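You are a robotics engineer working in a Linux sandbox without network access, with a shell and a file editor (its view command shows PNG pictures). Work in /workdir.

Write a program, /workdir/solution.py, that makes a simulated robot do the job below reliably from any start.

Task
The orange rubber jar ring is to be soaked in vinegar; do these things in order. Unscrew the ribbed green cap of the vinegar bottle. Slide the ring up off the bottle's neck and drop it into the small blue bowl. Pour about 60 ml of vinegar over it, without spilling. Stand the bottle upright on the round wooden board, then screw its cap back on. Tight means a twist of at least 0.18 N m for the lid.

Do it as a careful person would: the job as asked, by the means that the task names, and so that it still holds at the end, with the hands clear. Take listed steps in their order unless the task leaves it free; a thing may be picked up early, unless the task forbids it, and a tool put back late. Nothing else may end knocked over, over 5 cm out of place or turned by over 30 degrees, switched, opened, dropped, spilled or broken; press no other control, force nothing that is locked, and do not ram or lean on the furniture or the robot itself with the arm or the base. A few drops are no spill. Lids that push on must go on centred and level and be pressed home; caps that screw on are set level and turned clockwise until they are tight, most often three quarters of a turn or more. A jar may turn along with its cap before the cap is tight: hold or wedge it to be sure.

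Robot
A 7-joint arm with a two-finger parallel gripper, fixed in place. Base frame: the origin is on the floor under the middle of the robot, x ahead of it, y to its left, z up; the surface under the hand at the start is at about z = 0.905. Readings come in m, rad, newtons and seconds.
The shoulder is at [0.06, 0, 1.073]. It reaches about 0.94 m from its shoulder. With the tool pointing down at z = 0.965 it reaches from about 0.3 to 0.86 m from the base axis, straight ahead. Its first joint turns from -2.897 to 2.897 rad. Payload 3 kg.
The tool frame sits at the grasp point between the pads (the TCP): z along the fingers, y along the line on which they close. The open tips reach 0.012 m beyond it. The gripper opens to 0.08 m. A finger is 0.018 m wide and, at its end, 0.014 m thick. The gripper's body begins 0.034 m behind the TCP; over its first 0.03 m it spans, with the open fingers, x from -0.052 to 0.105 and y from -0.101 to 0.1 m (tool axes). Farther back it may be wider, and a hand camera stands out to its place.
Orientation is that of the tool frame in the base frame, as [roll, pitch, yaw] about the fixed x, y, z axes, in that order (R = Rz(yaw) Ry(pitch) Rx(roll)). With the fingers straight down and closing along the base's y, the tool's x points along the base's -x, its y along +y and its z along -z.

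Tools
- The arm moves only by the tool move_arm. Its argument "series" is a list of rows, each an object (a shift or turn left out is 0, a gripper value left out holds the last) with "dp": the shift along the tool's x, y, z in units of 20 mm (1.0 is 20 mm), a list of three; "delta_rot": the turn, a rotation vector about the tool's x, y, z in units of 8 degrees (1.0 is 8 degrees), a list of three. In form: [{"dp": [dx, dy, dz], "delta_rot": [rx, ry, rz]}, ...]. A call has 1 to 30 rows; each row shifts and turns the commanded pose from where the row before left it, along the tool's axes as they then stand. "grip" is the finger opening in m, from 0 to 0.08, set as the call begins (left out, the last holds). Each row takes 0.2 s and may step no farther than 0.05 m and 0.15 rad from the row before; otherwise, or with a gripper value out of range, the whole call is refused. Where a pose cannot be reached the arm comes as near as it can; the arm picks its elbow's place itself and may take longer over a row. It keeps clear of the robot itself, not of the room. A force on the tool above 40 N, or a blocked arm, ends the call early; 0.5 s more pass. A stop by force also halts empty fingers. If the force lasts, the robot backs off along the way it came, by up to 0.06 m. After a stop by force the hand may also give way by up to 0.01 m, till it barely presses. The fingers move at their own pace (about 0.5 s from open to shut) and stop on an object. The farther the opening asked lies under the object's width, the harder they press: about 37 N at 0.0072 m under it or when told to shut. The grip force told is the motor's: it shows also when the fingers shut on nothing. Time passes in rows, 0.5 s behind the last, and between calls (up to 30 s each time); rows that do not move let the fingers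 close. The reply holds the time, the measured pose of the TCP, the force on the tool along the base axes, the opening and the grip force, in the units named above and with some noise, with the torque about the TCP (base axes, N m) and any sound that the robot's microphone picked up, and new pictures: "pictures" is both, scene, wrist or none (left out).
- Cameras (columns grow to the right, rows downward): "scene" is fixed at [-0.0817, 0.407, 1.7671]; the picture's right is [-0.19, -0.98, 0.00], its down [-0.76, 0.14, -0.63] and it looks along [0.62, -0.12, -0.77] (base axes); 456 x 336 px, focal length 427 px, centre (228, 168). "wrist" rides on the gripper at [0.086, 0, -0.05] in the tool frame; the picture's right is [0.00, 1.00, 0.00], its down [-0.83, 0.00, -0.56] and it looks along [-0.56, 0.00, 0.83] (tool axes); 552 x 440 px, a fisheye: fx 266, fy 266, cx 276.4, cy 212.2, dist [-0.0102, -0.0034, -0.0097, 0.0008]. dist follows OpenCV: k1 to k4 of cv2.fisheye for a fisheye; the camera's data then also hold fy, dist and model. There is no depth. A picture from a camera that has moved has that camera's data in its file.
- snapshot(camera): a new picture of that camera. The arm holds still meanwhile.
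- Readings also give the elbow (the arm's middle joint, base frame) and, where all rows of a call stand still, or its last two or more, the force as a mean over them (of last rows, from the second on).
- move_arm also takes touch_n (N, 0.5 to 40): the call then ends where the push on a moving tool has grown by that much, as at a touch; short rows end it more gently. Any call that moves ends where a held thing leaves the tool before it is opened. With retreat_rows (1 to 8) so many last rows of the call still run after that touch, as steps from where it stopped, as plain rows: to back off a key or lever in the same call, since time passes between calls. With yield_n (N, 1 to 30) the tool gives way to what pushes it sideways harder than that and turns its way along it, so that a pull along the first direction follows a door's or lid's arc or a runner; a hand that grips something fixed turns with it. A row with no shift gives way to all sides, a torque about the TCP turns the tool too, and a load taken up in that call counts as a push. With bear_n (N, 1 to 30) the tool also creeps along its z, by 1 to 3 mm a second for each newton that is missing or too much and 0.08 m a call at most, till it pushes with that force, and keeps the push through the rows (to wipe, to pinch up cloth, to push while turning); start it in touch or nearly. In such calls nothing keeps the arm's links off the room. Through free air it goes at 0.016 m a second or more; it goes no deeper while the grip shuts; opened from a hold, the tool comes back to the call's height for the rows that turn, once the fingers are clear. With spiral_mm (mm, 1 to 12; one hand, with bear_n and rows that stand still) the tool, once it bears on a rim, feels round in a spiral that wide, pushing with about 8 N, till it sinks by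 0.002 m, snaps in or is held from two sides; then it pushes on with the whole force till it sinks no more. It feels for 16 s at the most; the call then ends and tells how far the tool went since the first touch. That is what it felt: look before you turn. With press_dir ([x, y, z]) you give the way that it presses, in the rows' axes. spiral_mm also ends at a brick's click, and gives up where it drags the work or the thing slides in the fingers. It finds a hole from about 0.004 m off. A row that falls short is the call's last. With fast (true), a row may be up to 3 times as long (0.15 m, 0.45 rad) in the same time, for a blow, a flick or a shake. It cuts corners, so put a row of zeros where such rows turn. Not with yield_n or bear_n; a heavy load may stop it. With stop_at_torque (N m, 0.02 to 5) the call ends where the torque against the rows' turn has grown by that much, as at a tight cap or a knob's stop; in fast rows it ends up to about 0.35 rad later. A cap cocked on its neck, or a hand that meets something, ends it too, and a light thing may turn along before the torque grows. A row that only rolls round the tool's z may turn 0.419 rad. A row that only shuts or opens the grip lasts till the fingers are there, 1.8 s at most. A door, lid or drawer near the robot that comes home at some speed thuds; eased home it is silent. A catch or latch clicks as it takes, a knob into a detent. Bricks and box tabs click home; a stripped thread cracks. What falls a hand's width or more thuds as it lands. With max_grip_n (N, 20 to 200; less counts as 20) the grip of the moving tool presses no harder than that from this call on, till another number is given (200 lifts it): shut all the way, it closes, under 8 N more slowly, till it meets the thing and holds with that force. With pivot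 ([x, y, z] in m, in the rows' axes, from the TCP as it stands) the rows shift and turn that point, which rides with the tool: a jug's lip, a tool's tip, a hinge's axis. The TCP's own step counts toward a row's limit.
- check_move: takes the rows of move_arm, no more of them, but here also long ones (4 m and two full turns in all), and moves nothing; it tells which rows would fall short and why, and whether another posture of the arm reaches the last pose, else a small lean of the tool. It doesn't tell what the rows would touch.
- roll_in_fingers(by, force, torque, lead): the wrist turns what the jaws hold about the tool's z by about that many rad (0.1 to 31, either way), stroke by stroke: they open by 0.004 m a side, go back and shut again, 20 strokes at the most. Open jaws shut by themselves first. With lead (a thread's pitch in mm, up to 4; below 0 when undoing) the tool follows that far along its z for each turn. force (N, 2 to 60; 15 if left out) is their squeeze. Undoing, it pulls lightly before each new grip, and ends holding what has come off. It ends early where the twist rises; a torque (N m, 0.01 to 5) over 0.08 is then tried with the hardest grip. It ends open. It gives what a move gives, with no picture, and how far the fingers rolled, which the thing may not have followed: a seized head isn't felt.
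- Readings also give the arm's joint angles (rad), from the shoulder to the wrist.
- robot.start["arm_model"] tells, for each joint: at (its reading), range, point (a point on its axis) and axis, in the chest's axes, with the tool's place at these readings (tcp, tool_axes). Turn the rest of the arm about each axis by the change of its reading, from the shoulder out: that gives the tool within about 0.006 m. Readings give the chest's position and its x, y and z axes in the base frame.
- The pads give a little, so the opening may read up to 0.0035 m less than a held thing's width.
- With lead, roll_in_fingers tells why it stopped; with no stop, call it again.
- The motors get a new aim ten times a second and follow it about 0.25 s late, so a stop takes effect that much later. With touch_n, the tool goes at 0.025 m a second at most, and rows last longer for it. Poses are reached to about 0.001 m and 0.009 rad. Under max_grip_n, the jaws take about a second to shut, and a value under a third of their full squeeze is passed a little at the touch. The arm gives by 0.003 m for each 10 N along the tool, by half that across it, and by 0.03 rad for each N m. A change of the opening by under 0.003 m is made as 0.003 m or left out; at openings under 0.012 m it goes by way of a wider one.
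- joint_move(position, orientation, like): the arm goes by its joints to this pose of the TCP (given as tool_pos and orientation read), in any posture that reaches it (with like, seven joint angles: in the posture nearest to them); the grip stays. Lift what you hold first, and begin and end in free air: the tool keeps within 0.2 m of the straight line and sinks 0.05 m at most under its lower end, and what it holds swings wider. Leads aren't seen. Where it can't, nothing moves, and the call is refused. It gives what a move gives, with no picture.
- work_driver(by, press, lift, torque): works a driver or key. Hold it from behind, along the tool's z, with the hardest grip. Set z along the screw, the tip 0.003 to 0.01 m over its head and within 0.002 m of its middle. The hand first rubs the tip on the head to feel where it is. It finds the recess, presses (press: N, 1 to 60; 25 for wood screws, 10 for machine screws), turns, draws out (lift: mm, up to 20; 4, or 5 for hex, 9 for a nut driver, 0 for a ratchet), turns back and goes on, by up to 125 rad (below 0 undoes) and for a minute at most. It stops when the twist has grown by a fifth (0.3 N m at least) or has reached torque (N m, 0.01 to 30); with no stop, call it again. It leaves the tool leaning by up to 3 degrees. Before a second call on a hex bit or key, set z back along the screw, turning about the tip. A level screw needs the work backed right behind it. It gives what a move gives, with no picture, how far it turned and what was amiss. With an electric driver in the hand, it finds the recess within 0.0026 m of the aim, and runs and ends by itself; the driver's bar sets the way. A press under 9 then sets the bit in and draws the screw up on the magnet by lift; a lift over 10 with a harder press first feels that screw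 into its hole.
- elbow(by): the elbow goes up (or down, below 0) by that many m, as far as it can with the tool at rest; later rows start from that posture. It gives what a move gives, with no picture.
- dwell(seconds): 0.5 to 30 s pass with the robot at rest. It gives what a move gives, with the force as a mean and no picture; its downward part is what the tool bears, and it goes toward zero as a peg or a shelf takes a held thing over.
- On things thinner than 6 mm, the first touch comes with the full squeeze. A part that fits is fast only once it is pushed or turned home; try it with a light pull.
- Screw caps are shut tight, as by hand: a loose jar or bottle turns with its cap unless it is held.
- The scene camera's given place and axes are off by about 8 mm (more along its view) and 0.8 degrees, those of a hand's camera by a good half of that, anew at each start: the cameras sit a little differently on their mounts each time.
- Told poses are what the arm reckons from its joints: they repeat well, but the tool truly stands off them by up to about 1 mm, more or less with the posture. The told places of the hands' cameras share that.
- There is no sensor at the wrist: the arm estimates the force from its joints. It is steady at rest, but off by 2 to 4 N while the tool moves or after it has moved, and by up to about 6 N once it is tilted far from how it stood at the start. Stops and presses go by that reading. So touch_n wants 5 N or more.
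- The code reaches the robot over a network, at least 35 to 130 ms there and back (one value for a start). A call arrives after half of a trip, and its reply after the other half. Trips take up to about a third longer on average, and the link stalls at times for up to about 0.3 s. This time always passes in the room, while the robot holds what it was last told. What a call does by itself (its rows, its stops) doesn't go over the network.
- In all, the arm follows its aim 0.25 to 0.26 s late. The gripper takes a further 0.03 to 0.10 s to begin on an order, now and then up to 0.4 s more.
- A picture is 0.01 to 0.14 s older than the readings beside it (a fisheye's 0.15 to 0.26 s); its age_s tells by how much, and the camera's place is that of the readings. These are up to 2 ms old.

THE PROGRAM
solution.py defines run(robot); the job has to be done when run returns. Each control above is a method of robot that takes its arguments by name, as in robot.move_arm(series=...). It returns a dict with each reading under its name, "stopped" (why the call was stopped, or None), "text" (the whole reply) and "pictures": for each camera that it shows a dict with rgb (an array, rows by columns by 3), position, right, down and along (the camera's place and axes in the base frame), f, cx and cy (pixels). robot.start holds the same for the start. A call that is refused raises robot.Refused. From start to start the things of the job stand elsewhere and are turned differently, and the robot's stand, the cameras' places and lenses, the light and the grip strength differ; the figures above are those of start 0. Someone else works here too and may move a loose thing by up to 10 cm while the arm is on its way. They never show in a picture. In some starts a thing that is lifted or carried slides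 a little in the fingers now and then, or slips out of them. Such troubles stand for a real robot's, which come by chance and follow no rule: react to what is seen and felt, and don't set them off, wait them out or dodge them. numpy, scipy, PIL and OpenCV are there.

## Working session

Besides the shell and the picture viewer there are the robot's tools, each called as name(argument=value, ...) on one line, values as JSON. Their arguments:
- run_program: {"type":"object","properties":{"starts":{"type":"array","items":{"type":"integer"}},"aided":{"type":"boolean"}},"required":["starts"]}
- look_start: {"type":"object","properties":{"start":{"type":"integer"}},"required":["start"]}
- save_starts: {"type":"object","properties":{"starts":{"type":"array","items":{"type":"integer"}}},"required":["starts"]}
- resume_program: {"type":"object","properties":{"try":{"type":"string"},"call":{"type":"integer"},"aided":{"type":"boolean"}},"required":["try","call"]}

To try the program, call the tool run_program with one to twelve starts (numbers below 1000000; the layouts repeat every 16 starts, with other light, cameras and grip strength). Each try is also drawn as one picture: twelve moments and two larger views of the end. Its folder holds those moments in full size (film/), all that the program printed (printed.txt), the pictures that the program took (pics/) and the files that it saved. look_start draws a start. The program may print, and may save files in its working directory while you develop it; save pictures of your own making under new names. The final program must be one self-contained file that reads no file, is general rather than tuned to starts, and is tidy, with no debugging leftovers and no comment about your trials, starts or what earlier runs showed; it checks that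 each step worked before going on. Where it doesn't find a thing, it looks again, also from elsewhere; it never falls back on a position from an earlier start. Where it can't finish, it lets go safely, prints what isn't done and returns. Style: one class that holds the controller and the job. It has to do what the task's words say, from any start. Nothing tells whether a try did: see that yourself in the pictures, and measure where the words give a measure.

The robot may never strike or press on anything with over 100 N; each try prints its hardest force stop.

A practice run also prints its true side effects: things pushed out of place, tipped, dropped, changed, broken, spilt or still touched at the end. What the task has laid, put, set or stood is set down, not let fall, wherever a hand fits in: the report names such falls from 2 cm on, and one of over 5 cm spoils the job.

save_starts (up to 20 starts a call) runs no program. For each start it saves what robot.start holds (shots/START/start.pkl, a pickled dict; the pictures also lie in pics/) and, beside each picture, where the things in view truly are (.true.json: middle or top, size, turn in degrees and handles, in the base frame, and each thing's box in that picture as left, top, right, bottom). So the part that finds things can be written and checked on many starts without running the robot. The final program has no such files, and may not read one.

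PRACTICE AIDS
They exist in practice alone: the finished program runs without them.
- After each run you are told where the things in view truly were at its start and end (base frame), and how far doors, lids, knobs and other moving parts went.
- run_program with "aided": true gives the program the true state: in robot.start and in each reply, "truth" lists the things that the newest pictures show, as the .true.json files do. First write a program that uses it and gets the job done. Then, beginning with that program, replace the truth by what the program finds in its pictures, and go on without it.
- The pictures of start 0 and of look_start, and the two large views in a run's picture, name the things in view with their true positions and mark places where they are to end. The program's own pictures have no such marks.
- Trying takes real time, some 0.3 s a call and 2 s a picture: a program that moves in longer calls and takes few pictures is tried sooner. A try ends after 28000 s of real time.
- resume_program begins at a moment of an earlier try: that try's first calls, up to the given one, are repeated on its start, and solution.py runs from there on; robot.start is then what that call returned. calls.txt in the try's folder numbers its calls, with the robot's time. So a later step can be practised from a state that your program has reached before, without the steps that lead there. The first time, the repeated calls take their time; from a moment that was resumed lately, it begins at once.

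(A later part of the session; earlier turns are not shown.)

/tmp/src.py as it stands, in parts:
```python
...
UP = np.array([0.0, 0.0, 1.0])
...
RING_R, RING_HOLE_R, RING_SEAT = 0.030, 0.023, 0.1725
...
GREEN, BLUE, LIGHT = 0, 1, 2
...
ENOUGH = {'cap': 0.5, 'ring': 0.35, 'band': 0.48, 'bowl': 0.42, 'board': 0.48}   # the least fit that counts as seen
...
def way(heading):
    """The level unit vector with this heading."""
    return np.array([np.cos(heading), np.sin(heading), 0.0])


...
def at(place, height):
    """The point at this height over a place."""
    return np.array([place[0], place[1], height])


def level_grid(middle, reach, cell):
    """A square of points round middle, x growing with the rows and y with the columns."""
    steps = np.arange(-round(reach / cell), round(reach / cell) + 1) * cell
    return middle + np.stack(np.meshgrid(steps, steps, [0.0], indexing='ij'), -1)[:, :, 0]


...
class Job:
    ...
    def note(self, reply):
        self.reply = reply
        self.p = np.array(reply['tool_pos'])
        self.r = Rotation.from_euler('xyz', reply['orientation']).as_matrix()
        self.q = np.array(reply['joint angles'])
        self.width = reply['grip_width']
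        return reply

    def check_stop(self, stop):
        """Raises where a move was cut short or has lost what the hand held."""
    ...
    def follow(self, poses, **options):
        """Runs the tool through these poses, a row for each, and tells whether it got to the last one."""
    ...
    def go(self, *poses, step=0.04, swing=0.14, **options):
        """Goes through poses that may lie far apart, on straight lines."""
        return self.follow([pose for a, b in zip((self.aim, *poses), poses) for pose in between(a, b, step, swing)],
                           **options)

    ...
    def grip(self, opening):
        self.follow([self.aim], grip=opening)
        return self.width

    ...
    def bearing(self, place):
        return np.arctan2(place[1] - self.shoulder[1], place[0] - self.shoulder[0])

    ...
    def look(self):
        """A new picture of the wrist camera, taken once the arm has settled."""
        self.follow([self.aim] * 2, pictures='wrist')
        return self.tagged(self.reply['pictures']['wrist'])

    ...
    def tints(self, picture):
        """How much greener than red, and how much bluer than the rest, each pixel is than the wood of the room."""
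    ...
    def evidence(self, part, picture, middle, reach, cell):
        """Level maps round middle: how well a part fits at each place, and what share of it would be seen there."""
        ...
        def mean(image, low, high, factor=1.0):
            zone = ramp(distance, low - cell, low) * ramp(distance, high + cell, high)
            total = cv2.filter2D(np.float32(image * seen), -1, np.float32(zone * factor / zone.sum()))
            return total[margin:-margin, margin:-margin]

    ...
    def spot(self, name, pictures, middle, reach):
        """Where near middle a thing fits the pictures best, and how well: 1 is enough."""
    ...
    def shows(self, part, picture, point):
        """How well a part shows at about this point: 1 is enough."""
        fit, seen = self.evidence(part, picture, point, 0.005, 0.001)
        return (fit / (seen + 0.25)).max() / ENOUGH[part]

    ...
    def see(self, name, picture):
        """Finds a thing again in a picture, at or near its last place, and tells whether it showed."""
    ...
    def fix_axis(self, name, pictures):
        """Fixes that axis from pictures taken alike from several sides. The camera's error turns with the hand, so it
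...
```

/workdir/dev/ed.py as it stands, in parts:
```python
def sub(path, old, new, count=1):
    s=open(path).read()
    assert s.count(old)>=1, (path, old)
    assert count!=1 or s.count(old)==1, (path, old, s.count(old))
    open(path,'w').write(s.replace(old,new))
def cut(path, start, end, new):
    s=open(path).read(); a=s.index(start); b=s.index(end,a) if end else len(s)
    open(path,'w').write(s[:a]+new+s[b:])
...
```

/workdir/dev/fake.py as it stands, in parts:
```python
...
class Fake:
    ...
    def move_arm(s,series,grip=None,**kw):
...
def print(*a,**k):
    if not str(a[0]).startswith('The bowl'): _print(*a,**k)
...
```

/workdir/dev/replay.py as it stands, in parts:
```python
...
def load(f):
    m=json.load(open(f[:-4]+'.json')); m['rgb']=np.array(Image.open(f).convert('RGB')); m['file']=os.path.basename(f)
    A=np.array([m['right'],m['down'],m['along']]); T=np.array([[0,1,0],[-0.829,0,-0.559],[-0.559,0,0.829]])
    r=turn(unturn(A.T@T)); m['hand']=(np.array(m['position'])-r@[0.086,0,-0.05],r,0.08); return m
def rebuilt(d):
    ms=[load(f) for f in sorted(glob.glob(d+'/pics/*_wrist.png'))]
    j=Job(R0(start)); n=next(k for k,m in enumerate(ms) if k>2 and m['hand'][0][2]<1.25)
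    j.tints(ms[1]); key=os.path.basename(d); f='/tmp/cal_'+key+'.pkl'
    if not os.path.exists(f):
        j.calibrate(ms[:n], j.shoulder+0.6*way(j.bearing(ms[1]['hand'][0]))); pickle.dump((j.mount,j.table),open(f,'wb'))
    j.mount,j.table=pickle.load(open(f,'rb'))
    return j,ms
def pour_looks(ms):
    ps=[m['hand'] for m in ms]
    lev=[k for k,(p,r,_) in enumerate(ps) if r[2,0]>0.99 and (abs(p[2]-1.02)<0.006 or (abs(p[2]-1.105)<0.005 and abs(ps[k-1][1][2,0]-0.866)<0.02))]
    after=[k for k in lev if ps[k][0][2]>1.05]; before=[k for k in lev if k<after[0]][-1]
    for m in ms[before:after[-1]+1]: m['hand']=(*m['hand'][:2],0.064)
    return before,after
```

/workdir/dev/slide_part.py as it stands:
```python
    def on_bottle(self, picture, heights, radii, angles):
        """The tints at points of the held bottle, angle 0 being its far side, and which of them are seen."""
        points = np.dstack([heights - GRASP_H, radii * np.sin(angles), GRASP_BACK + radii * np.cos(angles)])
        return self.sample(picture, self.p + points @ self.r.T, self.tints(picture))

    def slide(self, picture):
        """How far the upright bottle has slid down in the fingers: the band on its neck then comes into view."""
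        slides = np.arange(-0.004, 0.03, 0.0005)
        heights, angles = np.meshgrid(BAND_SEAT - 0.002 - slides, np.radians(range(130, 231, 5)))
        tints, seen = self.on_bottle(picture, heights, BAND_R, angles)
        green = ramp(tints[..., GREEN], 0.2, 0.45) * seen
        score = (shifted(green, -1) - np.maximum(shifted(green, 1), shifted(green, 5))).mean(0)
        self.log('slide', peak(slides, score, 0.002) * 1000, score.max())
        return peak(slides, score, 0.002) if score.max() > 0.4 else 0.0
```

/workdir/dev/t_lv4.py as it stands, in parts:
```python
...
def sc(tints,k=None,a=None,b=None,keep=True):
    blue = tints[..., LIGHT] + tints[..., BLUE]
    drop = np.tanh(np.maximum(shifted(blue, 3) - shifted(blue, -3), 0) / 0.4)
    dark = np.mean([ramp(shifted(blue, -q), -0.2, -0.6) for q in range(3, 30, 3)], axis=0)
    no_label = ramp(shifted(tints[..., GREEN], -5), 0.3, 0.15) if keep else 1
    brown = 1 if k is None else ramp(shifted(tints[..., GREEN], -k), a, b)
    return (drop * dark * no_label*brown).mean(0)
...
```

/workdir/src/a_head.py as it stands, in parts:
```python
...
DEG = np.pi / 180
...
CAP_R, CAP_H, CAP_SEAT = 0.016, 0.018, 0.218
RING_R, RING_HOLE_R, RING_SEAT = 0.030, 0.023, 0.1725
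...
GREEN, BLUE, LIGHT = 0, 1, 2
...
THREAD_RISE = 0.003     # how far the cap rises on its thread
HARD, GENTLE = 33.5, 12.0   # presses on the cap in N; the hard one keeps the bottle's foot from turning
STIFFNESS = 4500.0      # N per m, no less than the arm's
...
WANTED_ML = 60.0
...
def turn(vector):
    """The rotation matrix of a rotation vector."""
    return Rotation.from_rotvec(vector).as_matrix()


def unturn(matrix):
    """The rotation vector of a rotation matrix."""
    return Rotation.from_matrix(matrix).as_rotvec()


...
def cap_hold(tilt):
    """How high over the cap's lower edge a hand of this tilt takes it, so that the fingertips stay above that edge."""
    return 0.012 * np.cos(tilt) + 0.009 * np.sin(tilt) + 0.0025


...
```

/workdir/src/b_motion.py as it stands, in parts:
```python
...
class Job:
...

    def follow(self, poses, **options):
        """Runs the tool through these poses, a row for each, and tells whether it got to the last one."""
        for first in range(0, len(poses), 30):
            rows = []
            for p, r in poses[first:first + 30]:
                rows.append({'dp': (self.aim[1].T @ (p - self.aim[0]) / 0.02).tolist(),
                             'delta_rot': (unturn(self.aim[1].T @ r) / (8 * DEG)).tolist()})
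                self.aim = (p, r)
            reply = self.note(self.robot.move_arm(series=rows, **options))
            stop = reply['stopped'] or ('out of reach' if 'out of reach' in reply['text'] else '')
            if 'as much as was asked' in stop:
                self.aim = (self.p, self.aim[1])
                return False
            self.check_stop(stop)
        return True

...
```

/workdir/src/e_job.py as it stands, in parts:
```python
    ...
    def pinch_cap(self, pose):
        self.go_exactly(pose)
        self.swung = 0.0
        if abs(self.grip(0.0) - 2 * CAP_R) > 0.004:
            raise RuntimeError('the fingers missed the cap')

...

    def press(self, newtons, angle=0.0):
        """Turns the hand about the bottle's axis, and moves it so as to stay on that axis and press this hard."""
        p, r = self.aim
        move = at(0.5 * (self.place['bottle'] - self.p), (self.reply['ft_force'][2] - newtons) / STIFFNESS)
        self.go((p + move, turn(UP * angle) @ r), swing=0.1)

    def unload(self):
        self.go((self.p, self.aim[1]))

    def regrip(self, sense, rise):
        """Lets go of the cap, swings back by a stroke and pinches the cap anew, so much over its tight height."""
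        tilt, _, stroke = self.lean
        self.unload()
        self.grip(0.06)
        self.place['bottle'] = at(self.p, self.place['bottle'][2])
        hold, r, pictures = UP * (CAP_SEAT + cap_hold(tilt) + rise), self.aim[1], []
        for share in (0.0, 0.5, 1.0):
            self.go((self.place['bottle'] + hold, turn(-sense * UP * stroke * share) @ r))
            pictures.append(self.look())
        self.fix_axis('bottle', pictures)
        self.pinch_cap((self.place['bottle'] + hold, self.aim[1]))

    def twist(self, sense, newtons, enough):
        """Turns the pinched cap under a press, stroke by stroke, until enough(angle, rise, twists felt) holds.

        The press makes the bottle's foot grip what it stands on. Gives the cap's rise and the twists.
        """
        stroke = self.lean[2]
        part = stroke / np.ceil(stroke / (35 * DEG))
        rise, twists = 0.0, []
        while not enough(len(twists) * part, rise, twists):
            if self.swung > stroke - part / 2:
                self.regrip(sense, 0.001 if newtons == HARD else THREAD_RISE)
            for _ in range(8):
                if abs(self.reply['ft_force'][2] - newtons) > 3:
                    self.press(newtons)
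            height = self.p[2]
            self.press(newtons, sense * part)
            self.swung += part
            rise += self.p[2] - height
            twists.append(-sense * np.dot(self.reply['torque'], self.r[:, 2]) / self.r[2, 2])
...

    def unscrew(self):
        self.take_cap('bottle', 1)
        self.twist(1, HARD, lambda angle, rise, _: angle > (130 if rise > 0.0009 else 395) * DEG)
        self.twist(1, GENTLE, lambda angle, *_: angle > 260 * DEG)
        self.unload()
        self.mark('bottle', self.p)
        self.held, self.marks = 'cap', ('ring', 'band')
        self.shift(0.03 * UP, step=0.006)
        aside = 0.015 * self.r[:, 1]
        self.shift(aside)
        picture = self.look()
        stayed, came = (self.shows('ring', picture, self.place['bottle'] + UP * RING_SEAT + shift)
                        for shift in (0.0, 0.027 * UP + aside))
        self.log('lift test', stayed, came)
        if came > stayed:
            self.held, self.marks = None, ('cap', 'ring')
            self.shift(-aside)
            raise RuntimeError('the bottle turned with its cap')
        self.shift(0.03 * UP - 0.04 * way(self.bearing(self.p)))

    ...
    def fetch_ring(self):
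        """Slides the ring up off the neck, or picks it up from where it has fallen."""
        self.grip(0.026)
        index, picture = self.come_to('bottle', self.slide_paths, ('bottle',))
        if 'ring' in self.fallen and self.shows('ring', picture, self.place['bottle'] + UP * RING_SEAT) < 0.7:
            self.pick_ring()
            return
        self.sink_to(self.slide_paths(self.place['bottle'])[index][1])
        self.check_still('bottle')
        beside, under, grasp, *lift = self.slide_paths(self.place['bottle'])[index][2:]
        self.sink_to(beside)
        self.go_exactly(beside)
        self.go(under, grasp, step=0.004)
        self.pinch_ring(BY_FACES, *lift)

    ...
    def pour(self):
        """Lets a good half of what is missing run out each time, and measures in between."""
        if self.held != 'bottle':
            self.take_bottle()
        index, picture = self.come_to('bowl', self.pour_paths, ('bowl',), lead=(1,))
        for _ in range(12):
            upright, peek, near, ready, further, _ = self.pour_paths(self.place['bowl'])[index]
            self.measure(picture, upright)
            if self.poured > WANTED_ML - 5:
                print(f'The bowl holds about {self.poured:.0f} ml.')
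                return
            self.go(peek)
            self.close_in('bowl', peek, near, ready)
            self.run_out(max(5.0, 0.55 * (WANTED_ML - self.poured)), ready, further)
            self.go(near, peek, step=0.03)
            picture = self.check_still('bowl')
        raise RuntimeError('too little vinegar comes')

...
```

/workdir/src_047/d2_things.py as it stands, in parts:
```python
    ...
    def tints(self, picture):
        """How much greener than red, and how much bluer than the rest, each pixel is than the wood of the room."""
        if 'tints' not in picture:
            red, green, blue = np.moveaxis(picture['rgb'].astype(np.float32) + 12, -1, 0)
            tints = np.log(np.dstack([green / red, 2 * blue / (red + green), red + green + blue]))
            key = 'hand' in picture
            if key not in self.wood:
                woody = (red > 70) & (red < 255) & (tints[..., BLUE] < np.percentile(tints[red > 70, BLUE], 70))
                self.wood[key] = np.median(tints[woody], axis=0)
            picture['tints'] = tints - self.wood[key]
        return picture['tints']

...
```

View /tmp/m.png

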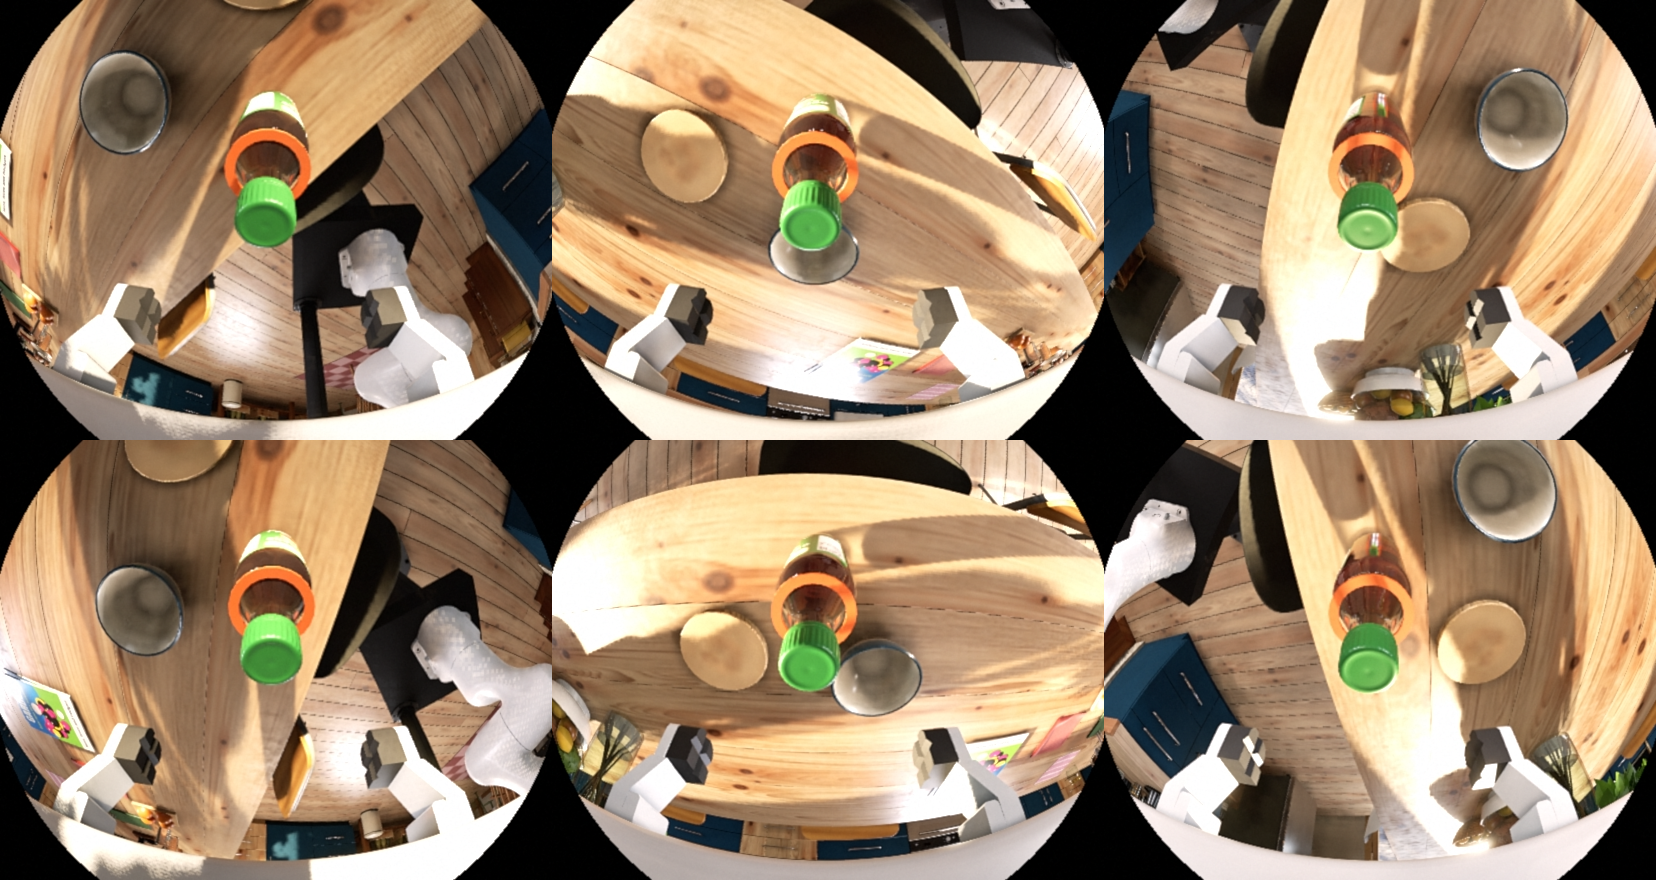

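```bash
cd /workdir/dev; sed -n '/^# Round parts/,/^THREAD_RISE/p' ../solution.py; sed -n '/def sample/,/def tints/p' ../solution.py | head -50; grep -n "GREEN\|'ring'" ../src/d*.py | cut -c1-170; cat vis.py | head -40; ls ../shots | wc -l
```

```text
# Round parts: the tint that shows them, the slope of a faint edge, and whether the tint rises outward at each radius.
GREEN, BLUE, LIGHT = 0, 1, 2
CIRCLES = {
    'ring': (GREEN, 25.0, {RING_R: 1, RING_HOLE_R: -1}),
    'bowl': (BLUE, 12.0, {BOWL_R + 0.001: -1}),
    'board': (LIGHT, 10.0, {BOARD_R: -1}),
}

ENOUGH = {'cap': 0.5, 'ring': 0.35, 'band': 0.48, 'bowl': 0.42, 'board': 0.48}   # the least fit that counts as seen
MOVED = 0.016           # a thing seen this far from its place counts as moved

GRASP_H = 0.115         # where the fingers take the bottle's body
GRASP_BACK = 0.003      # how far short of the bottle's axis they stay
BY_FACES = np.array([0.0, 0.0, 0.033])      # the ring's middle in the tool frame, its wall held from the side
BY_EDGES = np.array([0.0, 0.0265, 0.0105])  # the same, its wall held from above
THREAD_RISE = 0.003     # how far the cap rises on its thread
    def sample(self, picture, points, image=None):
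        """The colours (or the values of an image made from the picture) at a grid of points, and which are seen."""
        u, v, seen = self.pixels(picture, points)
        image = picture['rgb'].astype(np.float32) if image is None else image
        return cv2.remap(image, u, v, cv2.INTER_LINEAR, borderMode=cv2.BORDER_REPLICATE), seen

    def grain(self, picture, grid):
        """The fine pattern of what lies on a level grid, and where it is seen steeply enough."""
        grey, seen = self.sample(picture, grid, np.log(picture['rgb'].mean(2, dtype=np.float32) + 10))
        ray = grid - self.eye(picture)[0]
        seen &= np.hypot(ray[..., 0], ray[..., 1]) < -1.3 * ray[..., 2]
        fine = blur(grey, 1.0) - blur(grey, 4.0)
        return fine / np.sqrt(blur(fine ** 2, 8.0) + 0.006 ** 2), seen

    def matches(self, pictures, middle, reach):
        """Patches of the table that two of the pictures share: their indices, the two places and the sharpness."""
        cell, half = 0.0016, 14
        grid = level_grid(at(middle, self.table), 0.36, cell)
        slack = int(reach / cell) + 1
        grains = [self.grain(picture, grid) for picture in pictures]
        inner = [cv2.erode(seen.astype(np.uint8), np.ones((2 * half + 3,) * 2), borderValue=0) for _, seen in grains]
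        stations = range(half + slack, len(grid) - half - slack, 22)
        found = []
        for a, b in itertools.combinations(range(len(pictures)), 2):
            for i, j in itertools.product(stations, stations):
                if not (inner[a][i, j] and inner[b][i, j]):
                    continue
                patch = grains[a][0][i - half:i + half + 1, j - half:j + half + 1]
                wide = half + slack
                fit = cv2.matchTemplate(grains[b][0][i - wide:i + wide + 1, j - wide:j + wide + 1], patch,
                                        cv2.TM_CCOEFF_NORMED)
                row, column = np.unravel_index(fit.argmax(), fit.shape)
                if fit[row, column] < 0.7 or not (0 < row < 2 * slack and 0 < column < 2 * slack):
                    continue
                n = fit[row - 1:row + 2, column - 1:column + 2].astype(float)
                skew = (n[0, 2] + n[2, 0] - n[0, 0] - n[2, 2]) / 4
                bend = np.array([[2 * n[1, 1] - n[0, 1] - n[2, 1], skew], [skew, 2 * n[1, 1] - n[1, 0] - n[1, 2]]])
                bend += 1e-3 * np.eye(2)
                if np.linalg.eigvalsh(bend)[0] > 1e-3:
                    rest = np.linalg.solve(bend, [n[2, 1] - n[0, 1], n[1, 2] - n[1, 0]]) / 2
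                    shift = (np.array([row, column]) - slack + np.clip(rest, -1, 1)) * cell
                    found.append((a, b, grid[i, j], grid[i, j] + [*shift, 0], np.linalg.cholesky(bend / 0.2)))
        return found

    def calibrate(self, pictures, middle):
        """Finds how the wrist camera sits, and the table's height, by making the table's grain agree between views.

        Gives the places where it agrees, which are bare table, or None if they are too few.
        """
        usual, spread = np.append(np.zeros(6), TABLE_GUESS), np.array([0.008] * 3 + [0.01] * 4)
../src/d2_things.py:36:            maps = band_like(np.where(seen, tints[..., GREEN], np.nan), -ray, cell)
../src/d3_find.py:5:            return {part: {'cap': CAP_SEAT + 0.008, 'ring': RING_SEAT, 'band': BAND_SEAT}[part] for part in self.marks}
../src/d3_find.py:6:        return {name: {'bowl': BOWL_H, 'board': BOARD_H, 'cap': 0.008, 'ring': 0.003}[name]}
../src/d3_find.py:97:        seen &= cv2.dilate(np.uint8(tints[..., GREEN] < -0.1), np.ones((5, 5))) == 0
../src/d3_find.py:125:        brown = ramp(shifted(tints[..., GREEN], -10), 0.15, 0.0)
"""Loads the sources for offline vision work."""
import sys,glob; sys.path.insert(0,'/workdir/dev')
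from data import *
from mont import mont
import kin
src=''.join(open(f).read() for f in ['/workdir/src/a_head.py','/workdir/src/b_motion.py','/workdir/src/c_plan.py']+sorted(glob.glob('/workdir/src/d[0-9]_*.py')))
exec(compile(src,'src','exec'),globals())
open('/tmp/src.py','w').write(src)
np.set_printoptions(precision=4,suppress=True,linewidth=200)
class R0:
    def __init__(s,start): s.start=start
def job(run):
    C=calls(run); j=Job(R0(C[0][2])); out=[]
    for i,cam,p,t,last in pics(run):
        j.note(last)
        out.append((i,cam,j.tagged(p) if cam=='wrist' else p,t))
    return j,out
56
```

```bash
cd /workdir/dev; cat > t_glare.py <<'E'
from replay import *
from multiprocessing import Pool
def chan(picture,kind):
    r,g,b=np.moveaxis(picture['rgb'].astype(np.float32),-1,0)
    if kind=='g/r': return np.log((g+12)/(r+12))
    if kind=='r-g': return -np.log(np.maximum(r-g,0)+30)
    if kind=='r-g60': return -np.log(np.maximum(r-g,0)+60)*1.3
    if kind=='mix': return np.log((g+100)/(r+100))*2
    if kind=='r-b': return -np.log(np.maximum(r-b,0)+60)*1.3
    if kind=='mix250': return np.log((g+250)/(r+250))*3
kinds=['g/r','r-g','r-g60','mix','mix250','r-b']
def one(d):
    j,ms=rebuilt(d); n=next(k for k,m in enumerate(ms) if k>2 and m['hand'][0][2]<1.25)
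    j.marks=('cap','ring'); mid=at(j.shoulder+0.6*way(j.bearing(ms[1]['hand'][0])),j.table)
    place,s=j.spot('bottle',ms[1:n],mid,0.55)
    out={}
    for kind in kinds:
        true=[];false=[]
        for k,m in enumerate(ms[1:n+3]):
            m=dict(m); t=j.tints(m).copy(); t[...,GREEN]=chan(m,kind); m['tints']=t
            fit,seen=j.evidence('ring',m,place+UP*RING_SEAT,0.12,0.001); sc=fit/(seen+0.25)/ENOUGH['ring']
            dist=np.linalg.norm(level_grid(np.zeros(3),0.12,0.001),axis=2)
            if seen[dist<0.002].mean()>0.8: true.append((sc[dist<0.003].max(),k>=n-1)); false.append(sc[dist>0.015].max())
        out[kind]=(true,false)
    return os.path.basename(d),out
ds=sorted(glob.glob('/workdir/runs/04[6-9]*'))
with Pool(4) as p: res=p.map(one,ds)
for kind in kinds:
    far=[t for _,o in res for t,c in o[kind][0] if not c]; near=[t for _,o in res for t,c in o[kind][0] if c]; F=[f for _,o in res for f in o[kind][1]]
    print(kind,'survey',len(far),np.percentile(far,[0,2,10,50]).round(2),'hover',len(near),np.percentile(near,[0,2,10,50]).round(2),'false',np.percentile(F,[50,90,99,100]).round(2))
E
nproc; timeout 570 python3 t_glare.py
```

```text
2
g/r survey 224 [0.62 1.09 1.29 1.56] hover 93 [0.45 0.87 1.2  1.56] false [0.74 0.91 1.04 1.06]
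r-g survey 224 [1.4  1.43 1.56 1.7 ] hover 93 [1.26 1.55 1.64 1.67] false [0.75 0.91 1.11 1.33]
r-g60 survey 224 [1.39 1.43 1.55 1.7 ] hover 93 [1.25 1.55 1.64 1.68] false [0.71 0.88 1.07 1.32]
mix survey 224 [0.97 1.38 1.49 1.66] hover 93 [0.63 1.14 1.51 1.67] false [0.72 0.87 1.03 1.07]
mix250 survey 224 [1.12 1.39 1.48 1.63] hover 93 [0.77 1.39 1.57 1.67] false [0.7  0.83 1.04 1.11]
r-b survey 224 [1.05 1.2  1.41 1.67] hover 93 [1.43 1.5  1.61 1.73] false [0.82 1.01 1.17 1.29]
```

```bash
cd /workdir/dev; cat > t_glare2.py <<'E'
from replay import *
from multiprocessing import Pool
def chan(picture,kind):
    r,g,b=np.moveaxis(picture['rgb'].astype(np.float32),-1,0)
    if kind=='g/r': return np.log((g+12)/(r+12))
    if kind=='r-g60': return -np.log(np.maximum(r-g,0)+60)*1.3
    if kind=='r-g60x1': return -np.log(np.maximum(r-g,0)+60)
kinds=['g/r','r-g60','r-g60x1']
def one(d):
    j,ms=rebuilt(d); n=next(k for k,m in enumerate(ms) if k>2 and m['hand'][0][2]<1.25)
    try: before,after=pour_looks(ms)
    except IndexError: return None
    j.marks=('cap','ring'); mid=at(j.shoulder+0.6*way(j.bearing(ms[1]['hand'][0])),j.table)
    bowl,_=j.spot('bowl',ms[1:n],mid,0.55); j.place={'bowl':bowl}
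    p,r,_=ms[before]['hand']; bottle=at(p+0.003*r[:,2],j.table)
    first=before-3
    while ms[first-1]['hand'][1][2,0]>0.99: first-=1
    kb=first-1; ok=j.see('bowl',ms[kb]); bowl=j.place['bowl']
    out={}
    def w(m,kind):
        m=dict(m); t=j.tints(m).copy(); t[...,GREEN]=chan(m,kind); m['tints']=t; return m
    sc=json.load(open(d+'/pics/000_scene.json')); sc['rgb']=np.array(Image.open(d+'/pics/000_scene.png').convert('RGB'))
    for kind in kinds:
        gone=[j.shows('ring',w(ms[k],kind),bottle+UP*RING_SEAT) for k in range(before-3,before-1)]
        inb=j.spot('ring',[w(ms[kb],kind)],bowl+0.01*UP,0.025)[1]
        empty=[j.spot('ring',[w(m,kind)],bowl+0.01*UP,0.025)[1] for m in ms[1:n]]
        b0,_=j.spot('bottle',ms[1:n],mid,0.55)
        fit,seen=j.evidence('ring',w(sc,kind),b0+UP*RING_SEAT,0.024,0.002); s=(fit/(seen+0.25)).max()/ENOUGH['ring']
        out[kind]=(gone,[inb],empty,[s])
    return os.path.basename(d),out
ds=sorted(glob.glob('/workdir/runs/04[6-9]*'))
with Pool(2) as p: res=[r for r in p.map(one,ds) if r]
for kind in kinds:
    g,i,e,s=([v for _,o in res for v in o[kind][c]] for c in range(4))
    print(kind,'gone',np.percentile(g,[50,90,100]).round(2),'in bowl',np.percentile(i,[0,10,50]).round(2),'empty',np.percentile(e,[50,90,100]).round(2),'scene',np.percentile(s,[0,10,50]).round(2))
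E
timeout 570 python3 t_glare2.py
```

```text
g/r gone [0.25 0.39 0.47] in bowl [1.25 2.07 2.19] empty [0.25 0.34 0.7 ] scene [0.71 0.92 1.2 ]
r-g60 gone [0.36 0.54 0.73] in bowl [1.35 2.07 2.21] empty [0.32 0.41 0.63] scene [0.84 1.42 1.61]
r-g60x1 gone [0.32 0.49 0.67] in bowl [1.3  2.02 2.17] empty [0.28 0.36 0.58] scene [0.77 1.35 1.54]
```

```bash
cd /workdir/dev; grep -n "def cap_like" -A6 ../src/a_head.py; grep -n "def green_edge" -A12 ../src/a_head.py; cat > /tmp/e.py <<'E'
from ed import *
import glob
sub(A,"GREEN, BLUE, LIGHT = 0, 1, 2","GREEN, BLUE, LIGHT, ORANGE = range(4)")
sub(A,"'ring': (GREEN, 25.0, {RING_R: 1, RING_HOLE_R: -1}),","'ring': (ORANGE, 25.0, {RING_R: -1, RING_HOLE_R: 1}),")
f=[f for f in glob.glob('/workdir/src/d*.py') if 'def tints' in open(f).read()][0]
sub(f,'''"""How much greener than red, and how much bluer than the rest, each pixel is than the wood of the room."""''',
'''"""How much greener, bluer, lighter and more orange each pixel is than the wood of the room."""''')
sub(f,"""            tints = np.log(np.dstack([green / red, 2 * blue / (red + green), red + green + blue]))
""","""            orange = np.maximum(red - green, 0) + 60
            tints = np.log(np.dstack([green / red, 2 * blue / (red + green), red + green + blue, orange]))
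""")
sub(E,"+ UP * RING_SEAT) < 0.7:","+ UP * RING_SEAT) < 0.9:")
sub(E,"if self.poured > WANTED_ML - 5:","if self.poured > WANTED_ML - 6:")
cut(B,"    def follow(self","            self.check_stop(stop)\n        return True",'''    def follow(self, poses, pressing=False, **options):
        """Runs the tool through these poses, a row for each, and tells whether it got to the last one.

        It may end early at a touch that was asked for, and when pressing also at the arm's own limit of force.
        """
        for first in range(0, len(poses), 30):
            rows = []
            for p, r in poses[first:first + 30]:
                rows.append({'dp': (self.aim[1].T @ (p - self.aim[0]) / 0.02).tolist(),
                             'delta_rot': (unturn(self.aim[1].T @ r) / (8 * DEG)).tolist()})
                self.aim = (p, r)
            reply = self.note(self.robot.move_arm(series=rows, **options))
            stop = reply['stopped'] or ('out of reach' if 'out of reach' in reply['text'] else '')
            if 'as much as was asked' in stop:
                self.aim = (self.p, self.aim[1])
                return False
            if pressing and 'passed its limit' in stop:
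                self.aim = (self.p, self.r)
                return False
''')
cut(E,"    def press(self","    def unscrew(self",'''    def press(self, newtons, angle=0.0):
        """Turns the hand about the bottle's axis, and moves it so as to stay on that axis and press this hard.

        Tells whether it went all the way.
        """
        p, r = self.aim
        move = at(0.5 * (self.place['bottle'] - self.p), (self.reply['ft_force'][2] - newtons) / STIFFNESS)
        whole = self.go((p + move, turn(UP * angle) @ r), swing=0.1, pressing=True)
        self.swung += abs(unturn(self.aim[1] @ r.T)[2])
        return whole

    def unload(self):
        self.go((self.p, self.aim[1]))

    def regrip(self, sense, rise):
        """Lets go of the cap, swings back and pinches the cap anew, so much over its tight height."""
        self.unload()
        self.grip(0.06)
        self.place['bottle'] = at(self.p, self.place['bottle'][2])
        hold, r, pictures = UP * (CAP_SEAT + cap_hold(self.lean[0]) + rise), self.aim[1], []
        for share in (0.0, 0.5, 1.0):
            self.go((self.place['bottle'] + hold, turn(-sense * UP * self.swung * share) @ r))
            pictures.append(self.look())
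        self.fix_axis('bottle', pictures)
        self.pinch_cap((self.place['bottle'] + hold, self.aim[1]))

    def twist(self, sense, newtons, enough):
        """Turns the pinched cap under a press, stroke by stroke, until enough(angle, rise, twists felt) holds.

        The press makes the bottle's foot grip what it stands on; it is eased where the arm stops at its limit of
        force. Gives the cap's rise and the twists.
        """
        stroke = self.lean[2]
        part = stroke / np.ceil(stroke / (35 * DEG))
        push, rise, twists = newtons, 0.0, []
        while not enough(len(twists) * part, rise, twists):
            if push < 0.75 * newtons:
                raise RuntimeError('the arm keeps stopping at the cap')
            if self.swung + part > stroke + 5 * DEG:
                self.regrip(sense, 0.001 if newtons == HARD else THREAD_RISE)
            for _ in range(8):
                if abs(self.reply['ft_force'][2] - push) > 3:
                    self.press(push)
            height = self.p[2]
            if self.press(push, sense * part):
                rise += self.p[2] - height
                twists.append(-sense * np.dot(self.reply['torque'], self.r[:, 2]) / self.r[2, 2])
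                self.log('twist', len(twists) * part / DEG, 'rise', rise * 1000, twists[-1], (self.p - self.place['bottle'])[:2] * 1000)
            else:
                push -= 2.0
        return rise, twists

''')
E
PYTHONPATH=. python3 /tmp/e.py; sh build.sh; grep -n "newtons\b" ../src/e_job.py | head -20; cat resume.py | head -40
```

```text
161:def green_edge(colours, tints, cell):
162-    """Along each line, how much like the outer edge of something green each place is."""
163-    step, gap = max(1, round(0.0004 / cell)), max(1, round(0.0013 / cell))
164-    change = np.linalg.norm(shifted(colours, step) - shifted(colours, -step), axis=2)
165-    change *= np.clip((shifted(tints[..., 0], -gap) - shifted(tints[..., 0], gap) - 0.1) / 0.25, 0, 1)
166-    return change / np.maximum(change.max(1, keepdims=True), 10)
132:    def press(self, newtons, angle=0.0):
138:        move = at(0.5 * (self.place['bottle'] - self.p), (self.reply['ft_force'][2] - newtons) / STIFFNESS)
158:    def twist(self, sense, newtons, enough):
166:        push, rise, twists = newtons, 0.0, []
168:            if push < 0.75 * newtons:
171:                self.regrip(sense, 0.001 if newtons == HARD else THREAD_RISE)


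def resumed(robot, run, call):
    """A Job in the state of an earlier try at this call."""
    import pickle
    calls = pickle.load(open(f'/workdir/runs/{run}/calls.pkl', 'rb')); notes = pickle.load(open(f'/workdir/runs/{run}/notes.pkl', 'rb'))
    now = robot.start
    robot.start = dict(calls[0][2], **{k: v for k, v in now.items() if k != 'pictures'})
    for _, _, o in calls[:call + 1]: robot.take(o)
    robot.start['pictures'] = calls[0][2]['pictures']
    job = Job(robot)
    n = [n for n in notes if n['call'] <= call][-1]
    for k, v in n.items():
        if k not in ('call', 'by'): setattr(job, k, v)
    return job
```

```bash
cd /workdir; grep -n "cap_like" -A4 solution.py | head -24; grep -n "tints" solution.py | grep -v "tints\[\.\.\., *[A-Z0]" | cut -c1-150
```

```text
169:def cap_like(tints):
170-    """How much each pixel looks like the green cap or its dark inside."""
171-    green, dark = tints[..., GREEN], ramp(tints[..., LIGHT], -1.5, -1.8)
172-    return np.maximum(ramp(green, 0.25, 0.5), ramp(green, 0.1, 0.2) * dark) * ramp(tints[..., BLUE], 0.7, 0.5)
173-
--
637:            green = cap_like(tints)
638-            return mean(green, 0, 0.013) - mean(green, 0.026, 0.032), mean(1.0, 0, 0.013)
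639-        if part == 'band':
640-            maps = band_like(np.where(seen, tints[..., GREEN], np.nan), -ray, cell)
641-            return [each[margin:-margin, margin:-margin] for each in maps]
--
745:        blob = cap_like(self.sample(picture, grid, self.tints(picture))[0]) > 0.5
746-        blob = cv2.morphologyEx(np.uint8(blob), cv2.MORPH_OPEN, np.ones((3, 3)))
747-        points = grid[blob > 0, :2]
748-        if len(points) < 100:
749-            raise RuntimeError('the cap does not show clearly')
161:def green_edge(colours, tints, cell):
169:def cap_like(tints):
199:        self.wood = {}                  # the tints of wood, for each camera
607:    def tints(self, picture):
609:        if 'tints' not in picture:
612:            tints = np.log(np.dstack([green / red, 2 * blue / (red + green), red + green + blue, orange]))
616:                self.wood[key] = np.median(tints[woody], axis=0)
617:            picture['tints'] = tints - self.wood[key]
618:        return picture['tints']
625:        tints, seen = self.sample(picture, grid, self.tints(picture))
637:            green = cap_like(tints)
643:        slope = np.gradient(blur(tints[..., channel], 0.7), cell)
661:        edges = green_edge(colours, self.sample(picture, points, self.tints(picture))[0], cell) * seen
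745:        blob = cap_like(self.sample(picture, grid, self.tints(picture))[0]) > 0.5
763:        tints, seen = self.in_sight(picture, floor, self.tints(picture))
767:        return np.median(tints[seen, BLUE])
774:            self.in_sight(picture, self.place['bowl'] + UP * heights + OUTWARD * (radii + side), self.tints(picture))
788:        tints, _ = self.sample(picture, self.p + wall @ self.r.T, self.tints(picture))
857:        tints, seen = zip(*(self.sample(picture, places[None], self.tints(picture)) for picture in pictures))
858:        off = np.abs(np.concatenate(tints)[..., :2]).max(2)
```

run_program(starts=[330,346,362,331])

```text
start 330: the program ran to its end; ended at 608 s after 455 calls; force stops 0; side effects: none; picture: runs/050_start330/film.png
truly, at the start (base frame, m): condiment bottle middle [0.584, 0.641, 1.021], turned -169.0 degrees; rubber jar seal middle [0.584, 0.641, 1.077], turned -169.0 degrees; small bowl middle [0.303, 0.512, 0.938], turned -8.0 degrees; round cheese board middle [0.679, 0.341, 0.912], turned 56.0 degrees; lid middle [0.584, 0.641, 1.132], turned -169.0 degrees
truly, at the end (base frame, m): condiment bottle middle [0.687, 0.336, 1.035], turned 34.0 degrees; small bowl middle [0.303, 0.512, 0.938], turned -8.0 degrees; round cheese board middle [0.68, 0.341, 0.912], turned 55.0 degrees; lid middle [0.687, 0.336, 1.146], turned 101.0 degrees
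37 [0.4068 0.2556] | p [0.6862 0.3363 1.1522] F [0.7, 0.6, 31.0] w 0.0309 37.1 
[445] 598.6s twist 280.0 rise -6.6 0.413 [-0.2932  1.4556] | p [0.6855 0.3375 1.1517] F [-0.7, 0.2, 31.9] w 0.0309 36.8 
[446] 600.6s twist 315.0 rise -8.5 0.1 [ 0.2068 -0.2444] | p [0.686  0.3358 1.1498] F [-1.3, 0.0, 31.6] w 0.0312 36.7 
[451] 605.5s tight True -1.2 -8.5 | p [0.6787 0.3427 1.2136] F [-1.1, 0.7, -2.0] w 0.0801 0.0 
   [452] spot board w n1 reach 0.015 score 1.14 err None [0.6793 0.3408 0.9063]
   [452] spot bottle w n1 reach 0.015 score 1.60 err None [0.6886 0.3349 0.9203]
The job is done.
cpu 13

start 346: the program ran to its end; ended at 481 s after 362 calls; force stops 0; side effects: none; picture: runs/050_start346/film.png
truly, at the start (base frame, m): condiment bottle middle [0.584, 0.641, 1.021], turned -169.0 degrees; rubber jar seal middle [0.584, 0.641, 1.077], turned -169.0 degrees; small bowl middle [0.303, 0.512, 0.938], turned -8.0 degrees; round cheese board middle [0.679, 0.341, 0.912], turned 56.0 degrees
truly, at the end (base frame, m): condiment bottle middle [0.683, 0.34, 1.035], turned 39.0 degrees; small bowl middle [0.303, 0.512, 0.938], turned -8.0 degrees; round cheese board middle [0.679, 0.341, 0.912], turned 55.0 degrees; lid middle [0.683, 0.34, 1.146], turned -91.0 degrees
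.528 [0.7819 0.1376] | p [0.6829 0.3392 1.1526] F [0.6, 0.7, 29.5] w 0.0304 36.0 
[354] 472.4s twist 280.0 rise -4.4 0.37 [-0.3181  0.1376] | p [0.6818 0.3392 1.1523] F [2.3, 0.2, 32.7] w 0.0304 36.0 
[355] 474.3s twist 315.0 rise -4.6 0.628 [-0.0181 -0.4624] | p [0.6821 0.3386 1.1521] F [0.2, 0.2, 33.4] w 0.0304 36.2 
[360] 479.2s tight True -1.3 -4.6 | p [0.6757 0.3455 1.2156] F [-0.5, 1.8, 0.1] w 0.0799 0.1 
   [361] spot board w n1 reach 0.015 score 1.09 err None [0.6807 0.3414 0.9062]
   [361] spot bottle w n1 reach 0.015 score 1.60 err None [0.6858 0.3382 0.9202]
The job is done.
cpu 11

start 362: the program ran to its end; ended at 437 s after 315 calls; force stops 0; side effects: none; picture: runs/050_start362/film.png
truly, at the start (base frame, m): condiment bottle middle [0.584, 0.641, 1.021], turned -169.0 degrees; rubber jar seal middle [0.584, 0.641, 1.077], turned -169.0 degrees; small bowl middle [0.303, 0.512, 0.938], turned -8.0 degrees; round cheese board middle [0.679, 0.341, 0.912], turned 56.0 degrees
truly, at the end (base frame, m): condiment bottle middle [0.683, 0.34, 1.035], turned 26.0 degrees; small bowl middle [0.303, 0.512, 0.938], turned -8.0 degrees; round cheese board middle [0.68, 0.341, 0.912], turned 55.0 degrees; lid middle [0.683, 0.34, 1.146], turned 168.0 degrees
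[0.046  0.1461] | p [0.6833 0.3395 1.1556] F [1.8, -2.2, 32.9] w 0.0305 31.8 
[307] 427.2s twist 280.0 rise -3.2 0.29 [ 0.246  -0.2539] | p [0.6835 0.3391 1.1554] F [-0.9, -2.0, 32.5] w 0.0305 31.8 
[308] 429.2s twist 315.0 rise -3.3 0.494 [-0.654   0.3461] | p [0.6826 0.3397 1.1553] F [1.0, -2.1, 32.5] w 0.0305 31.8 
[313] 434.4s tight True -0.9 -3.3 | p [0.6754 0.3458 1.2209] F [0.0, -0.5, -0.1] w 0.0795 0.0 
   [314] spot board w n1 reach 0.015 score 1.20 err None [0.6788 0.3426 0.9067]
   [314] spot bottle w n1 reach 0.015 score 1.60 err None [0.684  0.3404 0.9207]
The job is done.
cpu 11

start 331: the program ran to its end; ended at 366 s after 244 calls; force stops 0; side effects: none; picture: runs/050_start331/film.png
truly, at the start (base frame, m): condiment bottle middle [0.459, 0.248, 1.021], turned 18.0 degrees; rubber jar seal middle [0.459, 0.248, 1.077], turned 18.0 degrees; small bowl middle [0.509, 0.42, 0.938], turned 82.0 degrees; round cheese board middle [0.671, 0.247, 0.912], turned 41.0 degrees; lid middle [0.459, 0.248, 1.132], turned 18.0 degrees
truly, at the end (base frame, m): condiment bottle middle [0.671, 0.242, 1.035], turned -158.0 degrees; small bowl middle [0.509, 0.42, 0.938], turned 82.0 degrees; round cheese board middle [0.671, 0.247, 0.912], turned 40.0 degrees; lid middle [0.671, 0.242, 1.146], turned 176.0 degrees
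 [-0.5048 -0.0115] | p [0.6705 0.2422 1.1518] F [0.6, 0.7, 30.5] w 0.0307 32.0 
[236] 357.5s twist 266.667 rise -2.8 0.329 [-0.0048 -0.1115] | p [0.671  0.2421 1.1516] F [1.1, 1.9, 32.0] w 0.0307 31.7 
[237] 359.4s twist 300.0 rise -3.1 0.196 [-0.3048 -1.0115] | p [0.6707 0.2412 1.1513] F [2.3, 1.1, 32.8] w 0.0307 31.9 
[242] 364.0s tight True -1.4 -3.1 | p [0.6703 0.2407 1.2162] F [1.2, 2.4, 0.0] w 0.0799 0.1 
   [243] spot board w n1 reach 0.015 score 1.18 err None [0.6722 0.2472 0.9055]
   [243] spot bottle w n1 reach 0.015 score 1.60 err None [0.6719 0.2409 0.9195]
The job is done.
cpu 10
```

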